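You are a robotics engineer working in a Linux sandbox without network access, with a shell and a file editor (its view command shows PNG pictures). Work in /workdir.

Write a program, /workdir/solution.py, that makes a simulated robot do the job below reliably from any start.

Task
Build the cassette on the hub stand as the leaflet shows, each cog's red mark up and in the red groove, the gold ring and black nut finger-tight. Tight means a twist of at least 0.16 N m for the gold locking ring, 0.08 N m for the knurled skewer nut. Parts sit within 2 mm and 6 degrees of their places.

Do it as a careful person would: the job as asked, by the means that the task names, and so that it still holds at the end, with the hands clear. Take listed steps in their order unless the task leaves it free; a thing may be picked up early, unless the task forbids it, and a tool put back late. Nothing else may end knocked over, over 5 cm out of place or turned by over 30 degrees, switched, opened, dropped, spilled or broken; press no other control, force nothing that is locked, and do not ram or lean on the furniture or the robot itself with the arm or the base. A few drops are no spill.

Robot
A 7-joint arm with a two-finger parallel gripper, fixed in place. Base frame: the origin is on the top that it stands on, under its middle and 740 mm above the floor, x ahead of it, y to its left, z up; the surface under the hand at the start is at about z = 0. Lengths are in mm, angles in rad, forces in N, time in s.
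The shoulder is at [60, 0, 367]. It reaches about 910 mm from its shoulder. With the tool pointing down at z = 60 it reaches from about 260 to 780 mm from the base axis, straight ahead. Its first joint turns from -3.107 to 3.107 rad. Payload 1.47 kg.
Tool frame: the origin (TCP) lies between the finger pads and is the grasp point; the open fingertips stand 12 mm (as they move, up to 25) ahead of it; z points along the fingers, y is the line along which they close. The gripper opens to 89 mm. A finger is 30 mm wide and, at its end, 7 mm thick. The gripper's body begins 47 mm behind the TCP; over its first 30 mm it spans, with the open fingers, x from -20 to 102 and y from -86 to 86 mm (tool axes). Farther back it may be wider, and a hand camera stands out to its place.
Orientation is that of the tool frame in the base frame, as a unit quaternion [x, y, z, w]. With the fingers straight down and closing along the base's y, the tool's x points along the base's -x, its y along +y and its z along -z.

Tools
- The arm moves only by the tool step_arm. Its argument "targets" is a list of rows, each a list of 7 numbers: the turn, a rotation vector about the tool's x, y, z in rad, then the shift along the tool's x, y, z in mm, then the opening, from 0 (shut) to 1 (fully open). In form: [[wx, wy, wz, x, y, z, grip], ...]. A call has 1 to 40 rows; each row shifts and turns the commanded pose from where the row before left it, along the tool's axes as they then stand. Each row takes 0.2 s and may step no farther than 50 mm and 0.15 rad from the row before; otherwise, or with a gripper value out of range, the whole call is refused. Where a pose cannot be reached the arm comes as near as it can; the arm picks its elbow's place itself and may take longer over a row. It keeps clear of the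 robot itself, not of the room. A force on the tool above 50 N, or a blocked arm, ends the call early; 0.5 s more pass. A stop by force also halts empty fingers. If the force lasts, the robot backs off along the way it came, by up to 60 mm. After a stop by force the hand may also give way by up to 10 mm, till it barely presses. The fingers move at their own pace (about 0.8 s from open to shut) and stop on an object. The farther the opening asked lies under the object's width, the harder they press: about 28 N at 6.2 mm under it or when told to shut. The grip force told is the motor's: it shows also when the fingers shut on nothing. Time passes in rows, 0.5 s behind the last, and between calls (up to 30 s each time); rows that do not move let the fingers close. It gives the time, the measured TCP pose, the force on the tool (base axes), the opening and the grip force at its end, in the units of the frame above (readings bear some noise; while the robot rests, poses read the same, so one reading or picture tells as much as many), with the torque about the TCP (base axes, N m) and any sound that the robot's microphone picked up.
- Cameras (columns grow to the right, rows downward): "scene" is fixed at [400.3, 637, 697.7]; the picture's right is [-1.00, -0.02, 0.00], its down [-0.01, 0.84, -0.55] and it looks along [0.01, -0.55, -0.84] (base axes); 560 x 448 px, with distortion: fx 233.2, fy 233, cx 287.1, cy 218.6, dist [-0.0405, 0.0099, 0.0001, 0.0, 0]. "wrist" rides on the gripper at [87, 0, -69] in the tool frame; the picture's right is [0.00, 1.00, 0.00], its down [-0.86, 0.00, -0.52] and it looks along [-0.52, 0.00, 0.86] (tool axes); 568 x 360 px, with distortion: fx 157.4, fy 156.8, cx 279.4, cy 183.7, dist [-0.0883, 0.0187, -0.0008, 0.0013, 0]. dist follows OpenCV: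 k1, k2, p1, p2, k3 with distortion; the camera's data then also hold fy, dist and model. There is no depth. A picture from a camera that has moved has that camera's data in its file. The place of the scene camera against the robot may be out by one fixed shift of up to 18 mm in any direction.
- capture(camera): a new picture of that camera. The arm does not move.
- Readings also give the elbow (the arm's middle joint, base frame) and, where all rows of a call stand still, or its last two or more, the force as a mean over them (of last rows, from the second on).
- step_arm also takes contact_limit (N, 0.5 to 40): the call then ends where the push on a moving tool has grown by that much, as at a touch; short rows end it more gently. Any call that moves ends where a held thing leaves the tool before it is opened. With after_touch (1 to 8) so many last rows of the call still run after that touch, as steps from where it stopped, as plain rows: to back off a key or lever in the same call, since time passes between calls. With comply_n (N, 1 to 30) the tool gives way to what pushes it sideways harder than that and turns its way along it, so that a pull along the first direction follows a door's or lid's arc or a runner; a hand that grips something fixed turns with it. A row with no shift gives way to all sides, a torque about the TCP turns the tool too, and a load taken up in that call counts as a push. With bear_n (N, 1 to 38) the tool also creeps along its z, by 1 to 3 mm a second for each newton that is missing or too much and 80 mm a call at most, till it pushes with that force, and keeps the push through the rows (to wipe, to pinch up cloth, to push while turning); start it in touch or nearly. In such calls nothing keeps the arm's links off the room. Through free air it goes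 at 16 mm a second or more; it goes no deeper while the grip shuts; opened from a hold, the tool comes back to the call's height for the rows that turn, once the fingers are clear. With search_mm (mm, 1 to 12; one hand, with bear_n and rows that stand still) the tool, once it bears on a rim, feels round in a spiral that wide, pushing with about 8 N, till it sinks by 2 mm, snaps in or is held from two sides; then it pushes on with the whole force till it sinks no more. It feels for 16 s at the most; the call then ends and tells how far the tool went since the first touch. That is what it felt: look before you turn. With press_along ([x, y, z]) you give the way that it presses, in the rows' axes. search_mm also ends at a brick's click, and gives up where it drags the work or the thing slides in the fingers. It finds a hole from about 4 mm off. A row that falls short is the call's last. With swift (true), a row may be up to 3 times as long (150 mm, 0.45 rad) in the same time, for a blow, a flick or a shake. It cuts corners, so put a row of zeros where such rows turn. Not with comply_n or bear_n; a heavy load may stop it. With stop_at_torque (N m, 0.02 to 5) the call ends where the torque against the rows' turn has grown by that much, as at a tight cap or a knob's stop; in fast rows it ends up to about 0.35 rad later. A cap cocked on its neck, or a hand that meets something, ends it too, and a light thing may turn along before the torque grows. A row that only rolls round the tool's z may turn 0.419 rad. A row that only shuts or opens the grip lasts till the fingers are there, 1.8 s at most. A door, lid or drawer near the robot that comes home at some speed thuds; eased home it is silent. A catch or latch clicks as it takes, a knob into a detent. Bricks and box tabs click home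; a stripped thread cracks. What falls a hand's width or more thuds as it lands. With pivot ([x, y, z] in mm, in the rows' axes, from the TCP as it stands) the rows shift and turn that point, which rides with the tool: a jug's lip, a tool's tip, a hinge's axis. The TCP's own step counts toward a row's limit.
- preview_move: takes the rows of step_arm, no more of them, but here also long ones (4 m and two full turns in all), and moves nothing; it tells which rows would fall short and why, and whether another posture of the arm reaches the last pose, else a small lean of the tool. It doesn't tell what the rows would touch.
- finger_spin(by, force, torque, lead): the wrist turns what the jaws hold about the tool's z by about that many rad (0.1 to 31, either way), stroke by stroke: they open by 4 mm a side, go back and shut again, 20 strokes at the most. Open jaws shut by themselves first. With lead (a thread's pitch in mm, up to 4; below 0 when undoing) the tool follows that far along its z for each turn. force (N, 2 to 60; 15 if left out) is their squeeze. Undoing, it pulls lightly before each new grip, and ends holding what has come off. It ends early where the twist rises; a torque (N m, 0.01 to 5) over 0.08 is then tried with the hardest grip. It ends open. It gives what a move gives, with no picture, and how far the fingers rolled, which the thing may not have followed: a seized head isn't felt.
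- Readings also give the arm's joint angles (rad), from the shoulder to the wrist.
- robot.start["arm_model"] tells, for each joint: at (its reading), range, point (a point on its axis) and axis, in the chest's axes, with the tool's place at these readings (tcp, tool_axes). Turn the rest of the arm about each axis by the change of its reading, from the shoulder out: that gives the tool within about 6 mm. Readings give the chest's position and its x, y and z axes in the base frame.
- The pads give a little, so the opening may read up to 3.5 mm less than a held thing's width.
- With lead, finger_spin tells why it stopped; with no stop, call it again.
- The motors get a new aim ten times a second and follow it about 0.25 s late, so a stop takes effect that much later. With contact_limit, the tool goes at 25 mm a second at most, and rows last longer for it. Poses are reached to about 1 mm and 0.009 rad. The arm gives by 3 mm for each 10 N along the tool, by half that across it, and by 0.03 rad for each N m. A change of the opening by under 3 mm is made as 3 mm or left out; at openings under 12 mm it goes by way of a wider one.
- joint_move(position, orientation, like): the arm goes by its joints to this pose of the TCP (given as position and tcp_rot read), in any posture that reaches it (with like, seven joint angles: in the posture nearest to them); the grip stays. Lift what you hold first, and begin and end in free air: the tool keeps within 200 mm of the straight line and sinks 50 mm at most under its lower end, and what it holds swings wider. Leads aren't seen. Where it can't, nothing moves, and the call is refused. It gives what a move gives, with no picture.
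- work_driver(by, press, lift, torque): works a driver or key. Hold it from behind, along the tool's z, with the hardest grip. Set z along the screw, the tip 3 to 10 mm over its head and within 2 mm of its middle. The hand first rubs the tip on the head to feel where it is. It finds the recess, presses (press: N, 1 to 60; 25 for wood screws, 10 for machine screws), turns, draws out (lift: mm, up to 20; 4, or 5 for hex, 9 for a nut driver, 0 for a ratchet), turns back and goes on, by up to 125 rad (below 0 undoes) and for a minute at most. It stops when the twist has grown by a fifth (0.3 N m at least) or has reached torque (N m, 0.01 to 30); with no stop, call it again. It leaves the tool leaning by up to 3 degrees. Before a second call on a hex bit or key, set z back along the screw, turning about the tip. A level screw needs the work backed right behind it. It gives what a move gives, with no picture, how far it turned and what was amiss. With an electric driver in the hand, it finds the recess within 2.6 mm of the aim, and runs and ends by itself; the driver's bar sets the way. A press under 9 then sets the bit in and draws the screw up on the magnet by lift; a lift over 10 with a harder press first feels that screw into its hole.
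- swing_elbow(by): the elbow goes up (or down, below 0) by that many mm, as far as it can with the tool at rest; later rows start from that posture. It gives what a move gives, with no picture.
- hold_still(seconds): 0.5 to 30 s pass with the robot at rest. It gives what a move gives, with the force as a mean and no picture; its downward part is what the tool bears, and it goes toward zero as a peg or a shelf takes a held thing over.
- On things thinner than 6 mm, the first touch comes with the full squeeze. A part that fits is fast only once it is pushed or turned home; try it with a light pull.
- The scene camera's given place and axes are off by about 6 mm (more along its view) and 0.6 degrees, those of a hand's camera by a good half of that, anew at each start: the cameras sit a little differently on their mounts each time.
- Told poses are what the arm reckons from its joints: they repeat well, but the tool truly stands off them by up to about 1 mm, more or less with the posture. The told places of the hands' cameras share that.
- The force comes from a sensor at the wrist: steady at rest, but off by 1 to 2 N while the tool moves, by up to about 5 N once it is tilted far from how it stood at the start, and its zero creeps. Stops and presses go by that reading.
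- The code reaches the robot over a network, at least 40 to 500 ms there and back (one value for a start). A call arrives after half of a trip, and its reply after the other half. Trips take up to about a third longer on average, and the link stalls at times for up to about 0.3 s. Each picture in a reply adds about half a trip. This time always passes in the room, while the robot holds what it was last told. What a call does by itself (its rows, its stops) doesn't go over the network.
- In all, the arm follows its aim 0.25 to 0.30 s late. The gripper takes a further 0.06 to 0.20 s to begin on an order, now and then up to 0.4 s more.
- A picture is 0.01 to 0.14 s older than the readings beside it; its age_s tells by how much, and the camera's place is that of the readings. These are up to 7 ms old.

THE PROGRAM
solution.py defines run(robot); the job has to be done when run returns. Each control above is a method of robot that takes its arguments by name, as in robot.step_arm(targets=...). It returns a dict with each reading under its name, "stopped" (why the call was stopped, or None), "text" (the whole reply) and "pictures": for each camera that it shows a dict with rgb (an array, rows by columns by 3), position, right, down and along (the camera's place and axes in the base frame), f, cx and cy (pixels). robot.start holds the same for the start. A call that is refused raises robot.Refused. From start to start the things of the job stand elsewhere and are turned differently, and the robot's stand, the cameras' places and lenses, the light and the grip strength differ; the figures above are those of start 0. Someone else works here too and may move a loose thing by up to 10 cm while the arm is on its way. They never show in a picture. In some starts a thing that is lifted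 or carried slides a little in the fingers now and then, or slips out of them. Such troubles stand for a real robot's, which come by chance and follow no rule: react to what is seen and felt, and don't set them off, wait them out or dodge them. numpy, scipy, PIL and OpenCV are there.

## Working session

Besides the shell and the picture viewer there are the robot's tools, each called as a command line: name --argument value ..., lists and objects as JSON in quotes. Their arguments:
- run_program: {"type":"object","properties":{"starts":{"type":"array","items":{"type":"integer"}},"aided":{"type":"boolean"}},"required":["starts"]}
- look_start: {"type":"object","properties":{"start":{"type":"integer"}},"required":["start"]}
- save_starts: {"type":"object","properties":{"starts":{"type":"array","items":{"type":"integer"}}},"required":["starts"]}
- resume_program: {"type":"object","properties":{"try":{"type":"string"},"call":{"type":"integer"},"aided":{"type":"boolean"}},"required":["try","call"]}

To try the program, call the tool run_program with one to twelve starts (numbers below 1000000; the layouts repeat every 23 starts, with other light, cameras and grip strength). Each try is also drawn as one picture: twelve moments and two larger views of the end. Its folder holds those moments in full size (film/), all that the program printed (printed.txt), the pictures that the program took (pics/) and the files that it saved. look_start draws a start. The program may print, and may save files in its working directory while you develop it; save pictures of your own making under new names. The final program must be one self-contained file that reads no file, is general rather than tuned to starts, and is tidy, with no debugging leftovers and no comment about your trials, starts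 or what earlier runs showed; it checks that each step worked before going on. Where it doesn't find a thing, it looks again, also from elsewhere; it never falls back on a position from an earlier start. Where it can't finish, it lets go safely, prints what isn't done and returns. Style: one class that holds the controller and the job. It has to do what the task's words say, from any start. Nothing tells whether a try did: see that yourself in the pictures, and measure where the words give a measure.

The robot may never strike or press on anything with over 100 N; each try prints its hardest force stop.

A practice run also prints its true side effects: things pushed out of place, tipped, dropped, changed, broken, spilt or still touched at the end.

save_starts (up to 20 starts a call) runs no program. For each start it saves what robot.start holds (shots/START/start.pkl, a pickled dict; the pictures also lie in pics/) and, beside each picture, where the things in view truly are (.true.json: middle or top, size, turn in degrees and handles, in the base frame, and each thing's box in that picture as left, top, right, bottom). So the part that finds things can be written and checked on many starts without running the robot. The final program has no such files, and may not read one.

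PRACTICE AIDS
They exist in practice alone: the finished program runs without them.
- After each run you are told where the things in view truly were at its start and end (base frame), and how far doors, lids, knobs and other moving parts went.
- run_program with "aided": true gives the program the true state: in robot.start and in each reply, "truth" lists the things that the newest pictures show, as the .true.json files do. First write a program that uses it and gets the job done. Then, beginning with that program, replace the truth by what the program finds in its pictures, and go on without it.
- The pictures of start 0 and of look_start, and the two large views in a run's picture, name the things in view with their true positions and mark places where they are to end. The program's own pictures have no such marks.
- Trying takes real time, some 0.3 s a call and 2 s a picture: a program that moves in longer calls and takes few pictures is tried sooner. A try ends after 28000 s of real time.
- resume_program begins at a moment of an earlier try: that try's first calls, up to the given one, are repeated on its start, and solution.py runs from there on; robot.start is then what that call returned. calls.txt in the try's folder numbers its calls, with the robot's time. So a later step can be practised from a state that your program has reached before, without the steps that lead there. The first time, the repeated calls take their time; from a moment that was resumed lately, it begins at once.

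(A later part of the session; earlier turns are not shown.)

View /workdir/tmp/m.png

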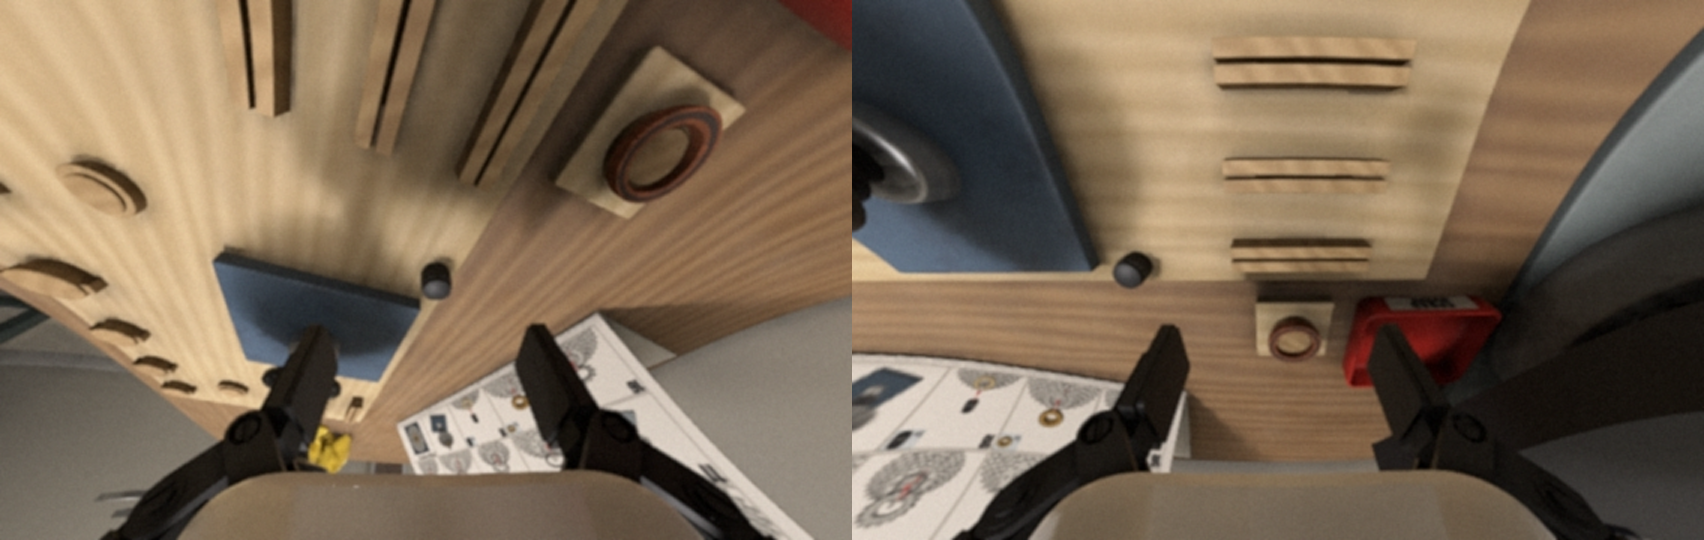

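```bash
cd /workdir && ls && ls runs | tail -8 && wc -l dev/*.py && sed -n 1,420p dev/main.py
```

```text
dev
log.txt
pics
runs
shots
solution.py
start0
tmp
023_start44
023_start47
023_start53
023_start54
024_start44
025_start44
026_start37
026_start41
    83 dev/ba.py
    80 dev/base.py
    25 dev/cam.py
   159 dev/core.py
    21 dev/e1.py
    30 dev/e2.py
    80 dev/job.py
   837 dev/main.py
   694 dev/main_v1.py
   139 dev/vis.py
    52 dev/wrap.py
  2200 total
"""Build a bicycle cassette on the hub stand.

All places are in the frame of the kit's board: the origin lies on the table under the
middle spacer peg, x runs along the row of pegs, y points to the hub and z is up.
Lengths are in mm and angles in degrees unless a name says otherwise.
"""
from itertools import product
from types import SimpleNamespace

import cv2
import numpy as np
from scipy.ndimage import gaussian_filter1d, map_coordinates
from scipy.optimize import least_squares
from scipy.spatial.transform import Rotation

X, Y, Z = np.eye(3)
FLAT = np.eye(3)
FULL_OPENING = 88.9
WRIST_END = 2.8

BOARD_TOP, STAND_TOP = 12.0, 20.0
PEGS = np.array([[x, 0.0, 23.5] for x in range(234, -235, -78)])
HUB = np.array([0.0, 191.9, 0.0])
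SEAT, RIM, SKEWER_TOP, CLEAR = 126.3, 163.0, 188.0, 240.0
STACK_PITCH, THREAD_PITCH = 4.7, 1.0
# teeth: middle of the cog in the kit, width, turn of its mark
COGS = {32: ((205, 252, 78.4), 133, -5), 28: ((-205, 252, 70), 117, -5),
        24: ((205, 205, 62.3), 101, -5), 21: ((-205, 205, 56), 89, -5),
        18: ((-205, 158, 50.3), 77, -5), 16: ((205, 158, 46), 68.6, -5),
        14: ((200, 80, 21), 60, -25), 12: ((-200, 80, 24), 52, 40)}
# rounded boxes: x, y, half length, half width, rounding, top
FIXTURES = [(0, 122.5, 298, 153.5, 0, BOARD_TOP), (0, HUB[1], 70, 70, 0, STAND_TOP),
            (0, HUB[1], 0, 0, 67, 140), (0, HUB[1], 0, 0, 45, SKEWER_TOP),
            *((0, y + 200, 400, 0, 200, top) for y, top in ((285, 45), (320, 100), (360, 270))),
            (200, 80, 0, 0, 30, 26), (-200, 80, 0, 0, 26, 26), (-95, 70, 0, 0, 20, 30),
            *((x, 0, 0, 0, 21, 26) for x in PEGS[:, 0]),
            *((x, y, 42, 7, 0, 34) for x in (205, -205) for y in (158, 205, 252))]


def vec(*values):
    return np.array(values, float)


def norm(v):
    return np.linalg.norm(v, axis=-1)


def rot(axis, degrees):
    return Rotation.from_rotvec(np.radians(degrees) * np.array(axis) / norm(axis)).as_matrix()


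def rotvec(matrix):
    return Rotation.from_matrix(matrix).as_rotvec()


def heading(v):
    return np.degrees(np.arctan2(v[1], v[0]))


def wrap(degrees):
    return (degrees + 180) % 360 - 180


def down(yaw, pitch=0):
    """Tool axes with the fingers down and the camera toward yaw; pitch 90 lays them level."""
    return rot(Z, yaw) @ rot(X, 180 - pitch)


def at_height(point, z):
    return vec(point[0], point[1], z)


def upright(turn):
    """Axes of a cog that stands in a rack with its mark to the front."""
    return rot(Y, turn) @ rot([0, -1, 1], 180)


def fingertip(gap):
    """How far the fingertips stand ahead of the tool's origin."""
    return np.interp(gap, (20, 41, 62, 89), (25.5, 24.2, 20.8, 12.5))


def box_distance(boxes, points):
    """Level distance from each rounded box to each point."""
    boxes = np.reshape(boxes, (-1,) + (1,) * (points.ndim - 1) + (6,))
    beyond = abs(points[..., :2] - boxes[..., :2]) - boxes[..., 2:4]
    return norm(np.maximum(beyond, 0)) + np.minimum(beyond.max(-1), 0) - boxes[..., 4]


def ground(places, radius=0):
    """Height of the hub's stand, the board or the table under things of this radius."""
    board, stand = box_distance(FIXTURES[:2], places) <= radius
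    return np.where(stand, STAND_TOP, BOARD_TOP * board)


def make_part(name, kind, middle, width, foot, depth, under=0.0, teeth=0, turn=0.0, lean=0):
    """A part of the kit.

    The fingers grip it round its middle, which lies foot above its underside and depth ahead of
    the tool's origin, with the tool leaning by lean. Under is the top of the cog fitted before it.
    """
    return SimpleNamespace(name=name, kind=kind, middle=vec(*middle), home=vec(*middle), width=width,
                           foot=foot, depth=depth, under=under, teeth=teeth, turn=turn, lean=lean,
                           racked=teeth > 14, lost=kind == "nut")


def kit():
    """The parts in the order of the leaflet."""
    parts = []
    for index, (teeth, (middle, width, turn)) in enumerate(COGS.items()):
        under = SEAT + index * STACK_PITCH
        if teeth > 12:
            parts.append(make_part(f"spacer {index + 1}", "spacer", PEGS[index], 41, 1.5,
                                   20.3 if teeth == 14 else 17.5, under, lean=6 if index < 5 else -6))
        foot, depth = (4, 19.5) if teeth == 12 else (1, 18)
        parts.append(make_part(f"the {teeth}-tooth cog", "cog", middle, width, foot, depth, under, teeth, turn))
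    return parts + [make_part("the gold ring", "ring", (-95, 70, 28), 39, 8, 18.5),
                    make_part("the skewer nut", "nut", HUB, 19, 10, 20)]


def spokes(count, phase=0):
    angles = np.radians(phase + np.arange(count) * 360 / count)
    return np.c_[np.cos(angles), np.sin(angles), np.zeros(count)]


def grid(reach, step):
    """Level offsets on a square grid, shaped (n, 1, 3)."""
    line = np.arange(-reach, reach + 1e-6, step)
    return np.stack(np.meshgrid(line, line, [0.0]), -1).reshape(-1, 1, 3)


def make_view(picture, fit, wrist=True):
    """A picture with its camera in the board's frame; fit = camera mount error, board pose."""
    mount = fit[:6] * wrist
    axes = np.array([picture["right"], picture["down"], picture["along"]], float).T
    board = rot(Z, fit[8])
    place = picture["position"] + axes @ mount[:3] - vec(fit[6], fit[7], 0)
    return SimpleNamespace(
        rgb=picture["rgb"], wrist=wrist, at=place @ board, dist=picture["dist"],
        axes=board.T @ axes @ Rotation.from_rotvec(mount[3:]).as_matrix(),
        f=vec(picture["f"], picture["fy"]), c=vec(picture["cx"], picture["cy"]))


def project(view, points):
    q = (points - view.at) @ view.axes
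    depth = np.maximum(q[..., 2], 1e-3)
    x, y = q[..., 0] / depth, q[..., 1] / depth
    k1, k2, p1, p2, k3 = view.dist
    r = x * x + y * y
    gain = 1 + r * (k1 + r * (k2 + r * k3))
    return np.stack([x * gain + 2 * p1 * x * y + p2 * (r + 2 * x * x),
                     y * gain + 2 * p2 * x * y + p1 * (r + 2 * y * y)], -1) * view.f + view.c


def sample(image, view, points):
    pixels = np.clip(project(view, points), -1, 1000)
    return map_coordinates(image, [pixels[..., 1], pixels[..., 0]], order=1, mode="nearest")


def in_sight(view, points):
    """Which points lie in the picture and are not hidden by the gripper."""
    q = (points - view.at) @ view.axes
    u, v = np.moveaxis(project(view, points), -1, 0)
    rows, columns = view.rgb.shape[:2]
    seen = (q[..., 2] > 0.35 * norm(q)) & (u > 4) & (u < columns - 5) & (v > 4) & (v < rows - 5)
    if view.wrist:
        aside, below = abs(u - view.c[0]), v - view.c[1] - 20
        seen &= (below < 78) & ((below < 0) | (aside < 52) | (aside > 95 + below))
    return seen


def channel(view, index):
    return np.log(view.rgb[..., index].astype(np.float32) + 25)


def band_mean(image, inner, outer):
    """Mean of the image over a ring around each pixel."""
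    line = np.arange(-int(outer), int(outer) + 1)
    radius = np.hypot(*np.meshgrid(line, line))
    kernel = ((radius >= inner) & (radius <= outer)).astype(np.float32)
    return cv2.filter2D(image, -1, kernel / kernel.sum())


class CassetteBuilder:
    """Moves the arm in the board's frame and builds the cassette with it."""

    def __init__(self, robot):
        self.robot = robot
        self.model = robot.start.get("arm_model")
        self.reply = robot.start
        self.set_frame(np.zeros(9))
        self.opening = min(self.gap, FULL_OPENING)
        self.held_at, self.held_axes = np.zeros(3), FLAT
        self.way_back = []
        self.left = kit()

    # ------------------------------------------------------------------ motion

    def set_frame(self, fit):
        self.fit = fit
        self.origin, self.board = vec(fit[6], fit[7], 0), rot(Z, fit[8])
        self.read(self.reply)
        self.aim = (self.p, self.axes)

    def read(self, reply):
        self.reply = reply
        self.p = (reply["position"] - self.origin) @ self.board
        self.axes = self.board.T @ Rotation.from_quat(reply["tcp_rot"]).as_matrix()
        self.force = vec(*reply.get("mean force", reply["force"])) @ self.board
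        self.twist = reply["wrist_torque"][2]
        self.gap = reply["finger_gap"]
        self.joints = vec(*reply["joint angles"])

    def row(self, turn=(0, 0, 0), shift=(0, 0, 0)):
        return [*map(float, turn), *map(float, shift), self.opening / FULL_OPENING]

    def send(self, rows, **options):
        """Run rows; tell whether they ended early."""
        for first in range(0, len(rows), 40):
            self.read(self.robot.step_arm(targets=rows[first:first + 40], **options))
            if self.reply["stopped"] or "out of reach" in self.reply["text"]:
                self.aim = (self.p, self.axes)
                return True
        return False

    def follow(self, legs, **options):
        """Go along legs (place, axes, mm per row); tell whether that ended early."""
        rows = []
        for place, axes, step in legs:
            start, start_axes = self.aim
            turn, shift = rotvec(start_axes.T @ axes), place - start
            count = max(1, int(np.ceil(max(norm(shift) / step, norm(turn) / 0.14) - 1e-6)))
            for k in range(count):
                now = start_axes @ Rotation.from_rotvec(turn * k / count).as_matrix()
                rows.append(self.row(turn / count, shift @ now / count))
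            self.aim = (vec(*place), axes)
        return self.send(rows, **options)

    def glide(self, *legs):
        if self.follow(legs):
            raise RuntimeError(self.reply["stopped"] or "a place is out of reach")

    def feel(self, place, axes, step, limit):
        """Move until something is touched; tell whether it was."""
        touched = self.follow([(place, axes, step)], contact_limit=limit)
        if touched and "left the tool" in self.reply["text"]:
            raise RuntimeError(self.reply["stopped"])
        return touched

    def arrive(self, *legs):
        """Glide to a pose in free air and take out any drift of the commanded pose."""
        self.glide(*legs)
        place, axes = self.aim
        if norm(self.p - place) > 1.3 or norm(rotvec(self.axes.T @ axes)) > 0.012:
            self.aim = (self.p, self.axes)
            self.glide((place, axes, 10))

    def grip(self, opening):
        self.opening = float(opening)
        self.send([self.row()])

    def forward(self, joints):
        """Tool pose and joint axes in the base frame for these joint angles."""
        turn, shift, lines = np.eye(3), vec(*self.reply["chest position"]), []
        for angle, zero, axis, point in zip(joints, *(self.model[k] for k in ("at", "axis", "point"))):
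            lines.append((turn @ axis, turn @ point + shift))
            step = rot(axis, np.degrees(angle - zero))
            shift = shift + turn @ (point - step @ point)
            turn = turn @ step
        directions, points = np.swapaxes(lines, 0, 1)
        return (turn @ self.model["tcp"] + shift, turn @ np.transpose(self.model["tool_axes"]),
                directions, points)

    def posture(self, place, axes):
        """Elbow-up joint angles for a pose."""
        place, axes = self.origin + self.board @ place, self.board @ axes
        bearing = heading(place - 250 * axes[:, 2] - 60 * X)
        if axes[2, 2] < -0.5:
            ideal = vec(np.radians(bearing), 0.1, 0, 2, 0, 1,
                        np.radians(wrap(bearing - heading(axes[:, 0]))))
        else:
            ideal = vec(np.radians(bearing), 0.9, 0, 1.56, 1.15, 1.9, 2.2)
        low, high = np.transpose(self.model["range"])
        joints = ideal
        for k in range(40):
            tip, tool, directions, points = self.forward(joints)
            error = np.r_[(place - tip) / 300, rotvec(axes @ tool.T)]
            jacobian = np.r_[np.cross(directions, tip - points).T / 300, directions.T]
            inverse = jacobian.T @ np.linalg.inv(jacobian @ jacobian.T + 1e-3 * np.eye(6))
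            step = inverse @ error + 0.2 * (k < 25) * (np.eye(7) - inverse @ jacobian) @ (ideal - joints)
            joints = np.clip(joints + step / max(1, abs(step).max() / 0.3), low + 0.05, high - 0.05)
        return joints

    def jump(self, place, axes):
        """Go to a pose by the joints, which also sets the elbow upright."""
        self.read(self.robot.joint_move(
            position=(self.origin + self.board @ place).tolist(),
            orientation=Rotation.from_matrix(self.board @ axes).as_quat().tolist(),
            like=self.posture(place, axes).tolist()))
        self.aim = (place, axes)
        if self.reply["stopped"]:
            self.aim = (self.p, self.axes)
            raise RuntimeError(self.reply["stopped"])

    # ------------------------------------------------------------------ vision

    def picture(self, camera="wrist"):
        return self.robot.capture(camera=camera)["pictures"][camera]

    def look(self):
        return make_view(self.picture(), self.fit)

    @staticmethod
    def spot_board(picture, wrist):
        """(score, x, y, yaw) of the row of spacers that has the blue stand beside it."""
        view = make_view(picture, np.zeros(9), wrist)
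        places = (vec(300, 0, PEGS[0, 2]) + grid(800, 2)).reshape(801, 801, 3)
        red = channel(view, 0)
        blueness = channel(view, 2) - red
        plan = sample(red, view, places)
        inside, band, outside = (band_mean(plan, *r) for r in ((0, 6.5), (8.5, 10.5), (12.5, 15.5)))
        ring = (np.minimum(inside, outside) - band) * in_sight(view, places)
        peaks = (ring > 0.11) & (ring == cv2.dilate(ring, np.ones((15, 15))))
        rings = places[peaks][np.argsort(-ring[peaks])[:60]]
        best = (0, 0, 0, 0)
        for first, second in np.argwhere(abs(norm(rings[:, None] - rings) - 156) < 9):
            for k in range(5):
                row = rings[first] + np.outer(np.arange(7) - k, rings[second] - rings[first]) / 2
                distance = norm(row[:, None] - rings)
                hit = distance.min(1) < 9
                if hit.sum() < 4:
                    continue
                along, middle = np.polyfit(PEGS[hit, 0], rings[distance.argmin(1)[hit]], 1)
                board = rot(Z, heading(along))
                stand = middle + (HUB + grid(55, 11)[:, 0]) @ board.T
                wood = np.median(sample(blueness, view, middle + (PEGS[1:] * X + [39, 25, 0]) @ board.T))
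                blue = np.mean((sample(blueness, view, stand) > wood + 0.3) & in_sight(view, stand))
                if blue > 0.1:
                    best = max(best, (hit.sum() + 2 * blue, *middle[:2], heading(along)))
        return best

    @staticmethod
    def spot_disc(view, image, middle, radius, reach):
        """Middle of a level disc that is brighter in the image than what surrounds it."""
        rays = spokes(60)
        pixel = norm(middle - view.at) / view.f[0]
        tries = middle + grid(reach, 0.75)
        contrast = (sample(image, view, tries + rays * (radius - pixel))
                    - sample(image, view, tries + rays * (radius + pixel)))
        middle = tries[contrast.mean(1).argmax(), 0]
        across = np.linspace(-2.5, 2.5, 41) * pixel
        terms = np.c_[rays[:, :2], np.ones(60)]
        for _ in range(2):
            profile = sample(image, view, middle + rays[:, None] * (radius + across)[:, None])
            edge = -gaussian_filter1d(profile, 5, axis=1, order=1, mode="nearest")
            edge = np.maximum(edge - 0.6 * edge.max(1, keepdims=True), 0)
            strength = edge.sum(1) + 1e-9
            offset = edge @ across / strength
            weight = trust = np.minimum(strength / np.median(strength), 1)
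            for _ in range(4):
                change = np.linalg.lstsq(terms * weight[:, None], offset * weight, rcond=None)[0]
                weight = trust / np.hypot(1, (terms @ change - offset) * 4 / pixel)
            middle = middle + at_height(change, 0)
        return middle

    @staticmethod
    def spot_spoke_holes(view, reach):
        """Pairs (place, pixel) for the bright spoke holes in the hub's flange."""
        holes = at_height(HUB, 118) + spokes(16) * 26.3
        seen = in_sight(view, holes)
        for z in (122, 135, 148, RIM):
            crossing = holes + (view.at - holes) * (z - 118) / (view.at[2] - 118)
            seen &= norm((crossing - HUB)[:, :2]) > 22
        holes = holes[seen]
        if len(holes) < 4:
            return []
        green = channel(view, 1)
        spots = cv2.GaussianBlur(green, (0, 0), 0.7) - cv2.GaussianBlur(green, (0, 0), 1.6)
        tries = holes + grid(reach, 0.4)
        tries = tries[np.minimum(sample(spots, view, tries), 0.15).mean(1).argmax()] + grid(1.5, 0.15)
        value = sample(spots, view, tries)
        weight = np.maximum(value - 0.6 * value.max(0), 1e-9)[..., None]
        found = project(view, (weight * tries).sum(0) / weight.sum(0))
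        return [pair for pair, peak in zip(zip(holes, found), value.max(0)) if peak > 0.02]

    def adjust(self, pictures):
        """Fit the camera's mount and the board's pose to the pegs and spoke holes seen."""
        fit = self.fit
        for peg_reach, hole_reach in ((18, 0), (4, 6), (1.5, 1.5)):
            marks = []
            for picture in pictures:
                view = make_view(picture, fit)
                pairs = [(peg, project(view, self.spot_disc(view, channel(view, 0), peg, 15.7, peg_reach)))
                         for peg in PEGS + Z / 2 if in_sight(view, peg + spokes(12) * (17 + peg_reach)).all()
                         and view.at[2] - peg[2] > 0.7 * norm(view.at - peg)]
                if hole_reach and view.at[2] > CLEAR:
                    pairs += self.spot_spoke_holes(view, hole_reach)
                if pairs:
                    marks.append((picture, *map(np.array, zip(*pairs))))

            def misses(trial):
                return np.concatenate([trial[:3] / 40, trial[3:6] * 12] + [
                    (project(make_view(picture, trial), places) - pixels).ravel()
                    for picture, places, pixels in marks])

            fit = least_squares(misses, fit, loss="soft_l1", f_scale=0.3, x_scale="jac").x
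        left = abs(misses(fit))
        return fit, len(left) > 60 and np.median(left) < 0.3

    def survey(self):
        """Find the board, then measure it and the hand camera closely."""
        start = self.robot.start["pictures"]
        found = max(self.spot_board(start[name], name == "wrist") for name in ("scene", "wrist"))
        for bearing in (0, 35, -35, 70, -70):
            if found[0] < 6:
                self.set_frame(np.zeros(9))
                self.jump(rot(Z, bearing) @ vec(520, 0, 380), down(bearing))
                found = max(self.spot_board(self.picture(name), name == "wrist") for name in ("scene", "wrist"))
            if found[0] < 6:
                continue
```

```bash
cd /workdir && sed -n 420,840p dev/main.py
```

```text
                continue
            self.set_frame(np.r_[np.zeros(6), found[1:]])
            self.jump(vec(0, 60, 320), down(-90))
            self.glide((vec(0, 110, 240), down(-90), 45))
            pictures = [self.picture()]
            found = self.spot_board(pictures[0], True)
            if found[0] < 6:
                continue
            self.set_frame(np.r_[np.zeros(6), found[1:]])
            for *way, yaw in (((0, 190, 228), -10), ((0, 190, 228), 70),
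                              ((0, 60, 215), (0, 20, 110), 70), ((0, 40, 110), 0)):
                self.glide(*((vec(*place), down(yaw), 45) for place in way))
                pictures.append(self.picture())
            fit, sound = self.adjust(pictures)
            if sound:
                self.set_frame(fit)
                self.jump(vec(0, 10, 120), down(0))
                return
            self.glide((at_height(self.p, 320), self.axes, 45))
            found = (0,)
        raise RuntimeError("the kit was not found")

    # ---------------------------------------------------------------- handling

    def hold(self, middle, axes):
        """Note how the part lies in the fingers, which have centred it between them."""
        self.held_at = (middle - self.p) @ self.axes * [1, 0, 1]
        self.held_axes = self.aim[1].T @ axes

    def over_hub(self, x, y, z, axes=FLAT):
        """Tool pose that puts the held part at this pose against the hub's axis."""
        tool = axes @ self.held_axes.T
        return HUB + [x, y, z] - tool @ self.held_at, tool

    def part(self):
        """Where the held part is, against the hub's axis."""
        return self.p + self.axes @ self.held_at - HUB

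    def holding(self):
        return self.gap - self.opening > (3.5 if self.opening else 0.7)

    def crowding(self, part, place, axes):
        """By how many mm the open hand at this pose comes too near what stands on the bench."""
        half = part.width / 2 + 5
        hand = np.array([(x, side * y, z) for side in (1, -1) for xs, ys, z in (
            ((-15, 0, 15), (half, half + 8), fingertip(2 * half)), ((-15, 15), (half + 14,), 8),
            ((-20, 20), (half + 38,), -30), ((-20, 40, 102), (0, 30, 55), -47), ((-46,), (0, 22), -68))
            for x in xs for y in ys]) @ axes.T + place
        hand[:, 2] = np.maximum(hand[:, 2], ground(part.middle))
        boxes = np.array(FIXTURES + [(*cog.middle[:2], cog.width / 2, 2, 0, cog.middle[2] + cog.width / 2)
                                     for cog in self.left if cog.racked])
        boxes = boxes[norm(boxes[:, :2] - part.middle[:2]) > 4]
        margin = np.where(norm(hand - part.middle) > 65, 8, 3)
        return ((margin - box_distance(boxes, hand)) * (boxes[:, 5:] > hand[:, 2])).max(1, initial=0).sum()

    def edge_grasp(self, part):
        """Tool pose and yaw that take a lying part by its edges, clear of other things and within reach."""
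        yaws = wrap(part.turn + 90 + np.linspace(0, 360, part.teeth or 36, endpoint=False))
        grasps = []
        for yaw, lean, shift in product(yaws[abs(yaws) < 172], range(-18, 28, 3), (0, 5, -5)):
            last_yaw = abs(wrap(yaw - part.turn)) if part.teeth else 0
            axes = down(yaw) @ rot(Y, lean)
            place = part.middle - axes @ [shift, 0, part.depth]
            cost = (abs(lean - part.lean) + abs(shift)) / 5 + (abs(yaw) + last_yaw / 2) / 70 + 20 * (last_yaw > 145)
            grasps.append((cost + self.crowding(part, place, axes), yaw, place, axes))
        for _, yaw, place, axes in sorted(grasps, key=lambda grasp: grasp[0]):
            joints = self.posture(place + 25 * Z, axes)
            if joints[3] > 0.7 and abs(joints[6]) < WRIST_END and (abs(yaw) < 90 or joints[6] * yaw < 0):
                return place, axes, yaw
        raise RuntimeError("it lies out of reach")

    @staticmethod
    def inward(place, z):
        """A place above this one that is within easy reach."""
        return vec(min(place[0], 170), place[1], z)

    def reach_over(self, place, axes, gap):
        """Come to rest this far above a grasp, by a way that clears the hub and the racks."""
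        start, start_axes = self.aim
        height = CLEAR if max(start[1], place[1]) > 85 else 110
        self.arrive((at_height(start, max(height, start[2])), start_axes, 45),
                    (self.inward(place, max(height, start[2])), axes, 45), (place + gap * Z, axes, 45))

    def take(self, part, place, axes, thickness, part_axes):
        """Lower the open fingers round a part and shut them."""
        lowest = max(place[2], ground(part.middle) + fingertip(self.opening) + 15 * abs(axes[2, 0]))
        if self.feel(place, axes, 4, 4) and self.p[2] > lowest + 2:
            raise RuntimeError("the fingers met something beside it")
        self.grip(max(thickness - 7, 0))
        if not self.holding() or abs(self.gap - thickness) > 2.5:
            self.grip(min(self.gap + 12, FULL_OPENING))
            raise RuntimeError("the fingers did not get it")
        self.hold(part.middle, part_axes)
        self.way_back = [(self.p, axes, 40)]

    def carry(self, *legs):
        self.glide(*legs)
        self.way_back += legs

    def fetch_lying(self, part):
        """Take a lying part by its edges and bring it over the skewer."""
        place, axes, yaw = self.edge_grasp(part)
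        self.opening = min(part.width + 11, FULL_OPENING)
        self.reach_over(place, axes, 22)
        self.take(part, place, axes, part.width, rot(Z, part.turn if part.teeth else yaw))
        lifted = place + 30 * Z if place[1] < 85 and abs(yaw) < 30 else self.inward(place, CLEAR)
        over, last_axes = self.over_hub(0, 0, 218 + part.foot)
        self.carry((place + 12 * Z, axes, 6), (place + 30 * Z, axes, 18), (lifted, axes, 45),
                   (at_height((lifted + 3 * over) / 4, over[2]), rot(Z, -yaw) @ axes, 45), (over, last_axes, 30))

    def fetch_racked(self, part):
        """Pinch an upright cog by its faces, turn it mark up and bring it over the skewer."""
        distance = norm(at_height(self.origin + self.board @ part.middle, 0))
        axes = rot(Y, -np.interp(distance, (300, 345), (5, 15))) @ down(0)
        place = part.middle - axes[:, 2] * (50 if part.teeth > 18 else 49)
        self.opening = 20
        self.reach_over(place, axes, part.width / 2 - 15)
        self.take(part, place, axes, 2, upright(part.turn))
        side = np.sign(place[0])
        self.carry((place + 30 * Z, axes, 15), (at_height(place, 250), axes, 40), *(
            (*self.over_hub(*middle, rot(Y, -10) @ rot(X, pitch) @ down(yaw) @ self.held_axes), 45)
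            for middle, pitch, yaw in (((side * 115, -90, 235), 15, -50), ((side * 25, -65, 255), 50, -115))),
            (*self.over_hub(0, 0, 222), 45))
        self.jump(*self.over_hub(0, 0, 212))

    def rise(self, z):
        """Lift the held part to this height, gently, since it may bind on the hub."""
        self.aim = (self.p, self.aim[1])
        for _ in range(4):
            if not self.feel(self.p + max(z - self.part()[2], 1) * Z, self.aim[1], 3, 6):
                return
        raise RuntimeError("it is stuck on the hub")

    def put_back(self, part):
        """Return the held part to where it was taken from."""
        if norm(self.part()[:2]) < 30:
            self.rise(SKEWER_TOP + 8 + part.foot)
        (_, axes, _), *legs = self.way_back
        place = part.middle - axes @ (self.held_at * [1, 0, 1])
        self.arrive(*((at, turned, 30) for at, turned, _ in legs[:0:-1]), (place + 30 * Z, axes, 30))
        self.way_back = self.way_back[:1]
        self.feel(place, axes, 3, 3)
        self.grip(min(self.gap + 10, FULL_OPENING))
        self.glide((place + (25 + part.racked * part.width / 3) * Z, axes, 20))

    def withdraw(self):
        """Bring the empty hand away from the work, fingers down."""
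        place, axes = self.aim
        if axes[2, 2] < -0.5:
            self.glide((place + 30 * Z, axes, 20), (self.inward(place, max(place[2] + 30, CLEAR)), axes, 40))
            return
        swung = rot(Z, -8) @ axes
        self.glide((place - 48 * axes[:, 2] - 20 * X, swung, 15), (vec(-50, 60, 220), swung, 45))
        self.jump(vec(0, 10, 130), down(0))

    # ---------------------------------------------------------------- mounting

    def feel_centre(self, z, play):
        """Touch the skewer with three sides of the part's hole; give how far off the hole was."""
        self.glide((*self.over_hub(0, 0, z), 16))
        touches = []
        for way in spokes(3, 90):
            legs = [(*self.over_hub(*way[:2] * reach, z), step) for reach, step in ((play - 6.5, 5), (play + 9, 1.8))]
            if not self.follow(legs, contact_limit=2.5) or not self.holding():
                raise RuntimeError("its hole is not round the skewer")
            touches.append(self.part()[:2])
        touches = np.array(touches)
        offset = at_height(np.linalg.solve(np.c_[2 * touches, np.ones(3)], norm(touches) ** 2), 0)
        if abs(norm(touches[0] - offset[:2]) - play) > 2.5:
            raise RuntimeError("its hole is not round the skewer")
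        self.held_at = self.held_at - offset @ self.axes
        return offset

    def feel_depth(self, part):
        """Set an edge-held part off-centre on the rim to learn how deep it sits in the fingers."""
        x, y, _ = -2.4 * self.axes[:, 1]
        rest = RIM + part.foot
        self.glide((*self.over_hub(x, y, self.part()[2]), 10), (*self.over_hub(x, y, rest + 7), 5))
        if not self.feel(*self.over_hub(x, y, rest - 7), 1.5, 2.5):
            raise RuntimeError("it did not meet the hub")
        if self.p[2] - fingertip(self.gap) < part.under + 2.8:
            raise RuntimeError("it sits too deep in the fingers")
        self.held_at = self.held_at + (rest - self.part()[2]) * self.axes[2]

    def search(self, reach):
        """Let the robot feel round for the hole while it bears on the rim."""
        self.send([self.row()] * 2, bear_n=4, search_mm=reach, press_along=(-self.axes[2]).tolist())
        self.aim = (self.p, self.axes)

    def mount_spacer(self, part):
        """Set the spacer off-centre on the rim, so that it tips, and draw it against the hub."""
        way = 1 if part.lean >= 0 else -1
        start = -2.3 * way
        for _ in range(2):
            self.feel_centre(181, 15.2)
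            self.feel_depth(part)
            self.glide((*self.over_hub(0, 2.4, RIM + 5), 5), (*self.over_hub(start, 2.4, RIM + 5), 5),
                       (*self.over_hub(start, 2.4, RIM - 0.3), 2.7))
            z = self.part()[2] - 2
            self.glide((*self.over_hub(start, -2.6, z), 1))
            y = self.part()[1] + 0.4
            self.glide((*self.over_hub(start, y, z), 5), (*self.over_hub(3 * way, y, z), 1.2))
            x, y, _ = self.part()
            if abs(x) < 1.3 and abs(y) < 1.3 and self.holding():
                level = rot(Y, 6 * way)
                self.glide((*self.over_hub(x + 1.2 * way, y, z - 2, level), 0.6),
                           (*self.over_hub(x - 0.3 * way, y, z - 2.5, level), 1))
                self.feel(*self.over_hub(x - 0.3 * way, y, SEAT - 2, level), 3, 2.5)
                if self.part()[2] < RIM - 0.5:
                    return
            self.rise(RIM + 9)
        raise RuntimeError("it does not go on")

    def sinks(self, rest):
        """Lower the cog where it is; tell whether it went well under its resting height on the rim."""
        self.feel(self.p - 45 * Z, self.aim[1], 1.5 if self.part()[2] > rest - 2.8 else 4, 3)
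        return self.part()[2] < rest - 2.8

    def twist_on(self, rest, axes):
        """Turn a cog that bears on the rim to and fro until its key drops into the groove."""
        x, y, z = self.part()
        for twist in (2.5, 5, 0, -2.5, -5):
            self.glide((*self.over_hub(x, y, z - 2.2, axes @ rot(Z, twist)), 1))
            if self.part()[2] < z - 1 and self.sinks(rest):
                return True
        return False

    def mount_cog(self, part):
        """Centre the cog by touch, then find the splines by pressing, searching and twisting."""
        rest = RIM + part.foot
        tilt = rot(X, -4 if part.racked and part.teeth == 16 else 0)
        for attempt, turn in enumerate((0, 0, 6, -6)):
            offset = self.feel_centre(183 if part.racked else 180 + part.foot, 14.5)
            if not part.racked:
                self.feel_depth(part)
            elif attempt == 0 and abs(offset[0]) > 1.5:
                self.held_axes = self.held_axes @ rot(Z, offset[0])
            axes = tilt @ rot(Z, turn)
            self.glide((*self.over_hub(0, 0, max(self.part()[2], rest + 4), axes), 10),
                       (*self.over_hub(0, 0, rest + 4, axes), 8))
            if self.feel(*self.over_hub(0, 0, rest - 5, axes), 1.2, 3) and self.part()[2] > rest - 2.8:
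                self.search(3)
            if norm(self.part()[:2]) < 3.5 and (self.sinks(rest) or self.twist_on(rest, axes)):
                return
            self.rise(rest + 8)
        raise RuntimeError("it does not go on")

    def mount_ring(self, part):
        self.feel_centre(186, 9)
        self.glide((*self.over_hub(0, 0, 186), 10), (*self.over_hub(0, 0, 181), 5))
        if not self.feel(*self.over_hub(0, 0, 163), 1.5, 3):
            raise RuntimeError("it did not meet the hub")

    def mount_nut(self, part):
        rest = SKEWER_TOP + part.foot
        self.arrive((*self.over_hub(0, 0, rest + 8), 12))
        self.feel(*self.over_hub(0, 0, rest - 18), 1.5, 2.5)
        if abs(self.part()[2] - (rest - 8)) > 1.5:
            self.search(7)
        place, axes = self.p, self.aim[1]
        for way in (X, -X):
            if not self.feel(place + 6 * way + Z, axes, 1.5, 2.5):
                raise RuntimeError("it is not on the skewer")
        self.glide((place, axes, 2))

    def mount(self, part):
        """Bring a part onto the hub; take it anew when it slips out or sits badly in the fingers."""
        for _ in range(5):
            try:
                if self.holding():
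                    self.put_back(part)
                elif part.lost:
                    self.find(part)
                (self.fetch_racked if part.racked else self.fetch_lying)(part)
                getattr(self, "mount_" + part.kind)(part)
                if self.holding():
                    return
            except RuntimeError as trouble:
                print(f"Trouble with {part.name}: {trouble}")
            self.aim = (self.p, self.axes)
            self.grip(self.opening)
            part.lost = not self.holding()
        raise RuntimeError(f"{part.name} could not be fitted")

    def let_go(self, part):
        if part.racked:
            self.opening = 8
            place, axes = self.aim
            self.glide(*[(place + 4 * Z, axes, 4)] * 3)
        else:
            self.grip(min(self.gap + 8, FULL_OPENING))

    def press_home(self, top):
        """Press the top cog down with the fingertips; give the tool's height at the touch."""
        self.glide((self.aim[0] + 14 * Z, self.aim[1], 14))
        self.opening = 40
        touch = top + fingertip(self.opening)
        self.arrive((at_height(HUB, touch + 9), down(0), 30))
        if not self.feel(at_height(HUB, touch - 6), down(0), 1, 3) or abs(self.p[2] - touch) > 2:
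            raise RuntimeError("the stack has not the right height")
        return self.p[2]

    def roll(self, turn, pitch=0.0):
        """Rows that roll the tool by this many rad and advance it along a thread."""
        count = max(1, int(np.ceil(abs(turn) / 0.41)))
        feed = pitch * turn / (2 * np.pi)
        place, axes = self.aim
        self.aim = (place + feed * axes[:, 2], axes @ rot(Z, np.degrees(turn)))
        return [self.row(Z * turn / count, Z * feed / count)] * count

    def screw(self, part, torque, height, lowest):
        """Run the part between the open fingers down its thread until it takes this torque."""
        self.arrive((at_height(HUB, height), down(0), 5))
        back = -np.pi / 2
        for _ in range(18):
            self.opening = part.width + 10
            self.send([self.row()] + self.roll(back))
            place = at_height(HUB, max(height, lowest + THREAD_PITCH))
            for _ in range(2):
                if norm(self.p - place) > 1.2 or abs(self.p[2] - place[2]) > 0.8:
                    self.glide((self.aim[0] + 0.8 * (place - self.p), down(heading(self.axes[:, 0])), 5))
            slack = self.twist
            self.opening = part.width - 7
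            turn = WRIST_END - self.joints[6]
            stiff = self.send([self.row()] + self.roll(turn, THREAD_PITCH), stop_at_torque=0.6 * torque)
            while stiff and self.holding() and self.joints[6] < WRIST_END - 0.2:
                if self.send(self.roll(0.12) + [self.row()]):
                    break
                if self.twist - slack >= torque:
                    return
            height -= THREAD_PITCH * turn / (2 * np.pi)
            back = -WRIST_END - self.joints[6]
        raise RuntimeError(f"{part.name} does not get tight")

    def finish(self, part):
        """Let a mounted part go, seat or tighten it, and bring the hand clear."""
        self.let_go(part)
        if part.teeth == 14:
            self.press_home(part.under + STACK_PITCH)
        elif part.teeth == 12:
            self.floor = self.press_home(part.under + STACK_PITCH)
        elif part.kind == "ring":
            self.screw(part, 0.25, self.floor + 3.5, self.floor)
            self.let_go(part)
        elif part.kind == "nut":
            self.screw(part, 0.14, 209, 203)
            self.let_go(part)
        self.withdraw()

    # ------------------------------------------------------------ loose parts

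    def spot_nut(self, views):
        """Places of small dark things that stand on wood, the likeliest first."""
        places = (vec(0, 110, 10) + grid(340, 2)).reshape(341, 341, 3)[65:270]
        places[..., 2] += ground(places, 7)
        total, count = 0, 0.3
        for view in views:
            red, blue = (cv2.GaussianBlur(channel(view, k), (0, 0), 0.8) for k in (0, 2))
            around, warmth = (np.sort([sample(image, view, places + ray * 22) for ray in spokes(12)], 0)
                              for image in (red, red - blue))
            within = np.max([sample(red, view, places + ray * 5) for ray in spokes(6)], 0)
            seen = in_sight(view, places)
            wood = warmth[3] > np.median(warmth[6][seen & (ground(places) > 0)]) - 0.12
            for z, radius in ((20, 45), (50, 40), (85, 40), (SEAT + 4, 76), (170, 30)):
                crossing = places + (view.at - places) * (z - 20) / (view.at[2] - 20)
                seen &= norm((crossing - HUB)[..., :2]) > radius
            total, count = total + (around[2] - within) * seen * wood, count + seen
        score = (total / count * (box_distance(FIXTURES[2:], places).min(0) > 4)).astype(np.float32)
        peaks = (score > 0.15) & (score == cv2.dilate(score, np.ones((21, 21))))
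        return places[peaks][np.argsort(-score[peaks])]

    @staticmethod
    def measure_nut(view, middle):
        """Middle of the nut's outline near this place, and whether it has the nut's shape."""
        red, rays, reach = channel(view, 0), spokes(48), np.arange(5, 19, 0.1)
        tries = middle + grid(22, 1)
        contrast = sample(red, view, tries + rays * 16) - sample(red, view, tries + rays * 7.5)
        middle = tries[contrast.mean(1).argmax(), 0]
        for _ in range(3):
            profile = sample(red, view, middle + rays[:, None] * reach[:, None])
            radius = reach[gaussian_filter1d(profile, 6, axis=1, order=1, mode="nearest").argmax(1)]
            fit = least_squares(lambda shift: rays[:24, :2] @ shift - (radius[:24] - radius[24:]) / 2,
                                [0, 0], loss="soft_l1", f_scale=0.2)
            middle = middle + at_height(fit.x, 0)
        return middle, (contrast.mean(1).max() > 0.3 and np.median(abs(fit.fun)) < 1
                        and 10 < np.median(radius) < 14.5)

    def find(self, part):
        self.withdraw()
        self.opening = FULL_OPENING
        self.jump(vec(0, 100, 270), down(-90))
        views = []
        for x in (130, -130):
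            self.glide((vec(x, 90, 260), down(-90), 45))
            views.append(self.look())
        for part.middle in self.spot_nut(views)[:3 * (part.kind == "nut")]:
            place, axes, _ = self.edge_grasp(part)
            self.jump(self.inward(place, 270), axes)
            self.arrive((place + 45 * Z, axes, 45))
            part.middle, sound = self.measure_nut(self.look(), part.middle)
            if sound:
                return
            self.withdraw()
        raise RuntimeError("it is not in sight")

    def build(self):
        try:
            self.survey()
            while self.left:
                self.mount(self.left[0])
                self.finish(self.left[0])
                self.left.pop(0)
        except (RuntimeError, self.robot.Refused) as trouble:
            print(f"Stopped: {trouble}. Not done:", ", ".join(part.name for part in self.left))


def run(robot):
    CassetteBuilder(robot).build()
```

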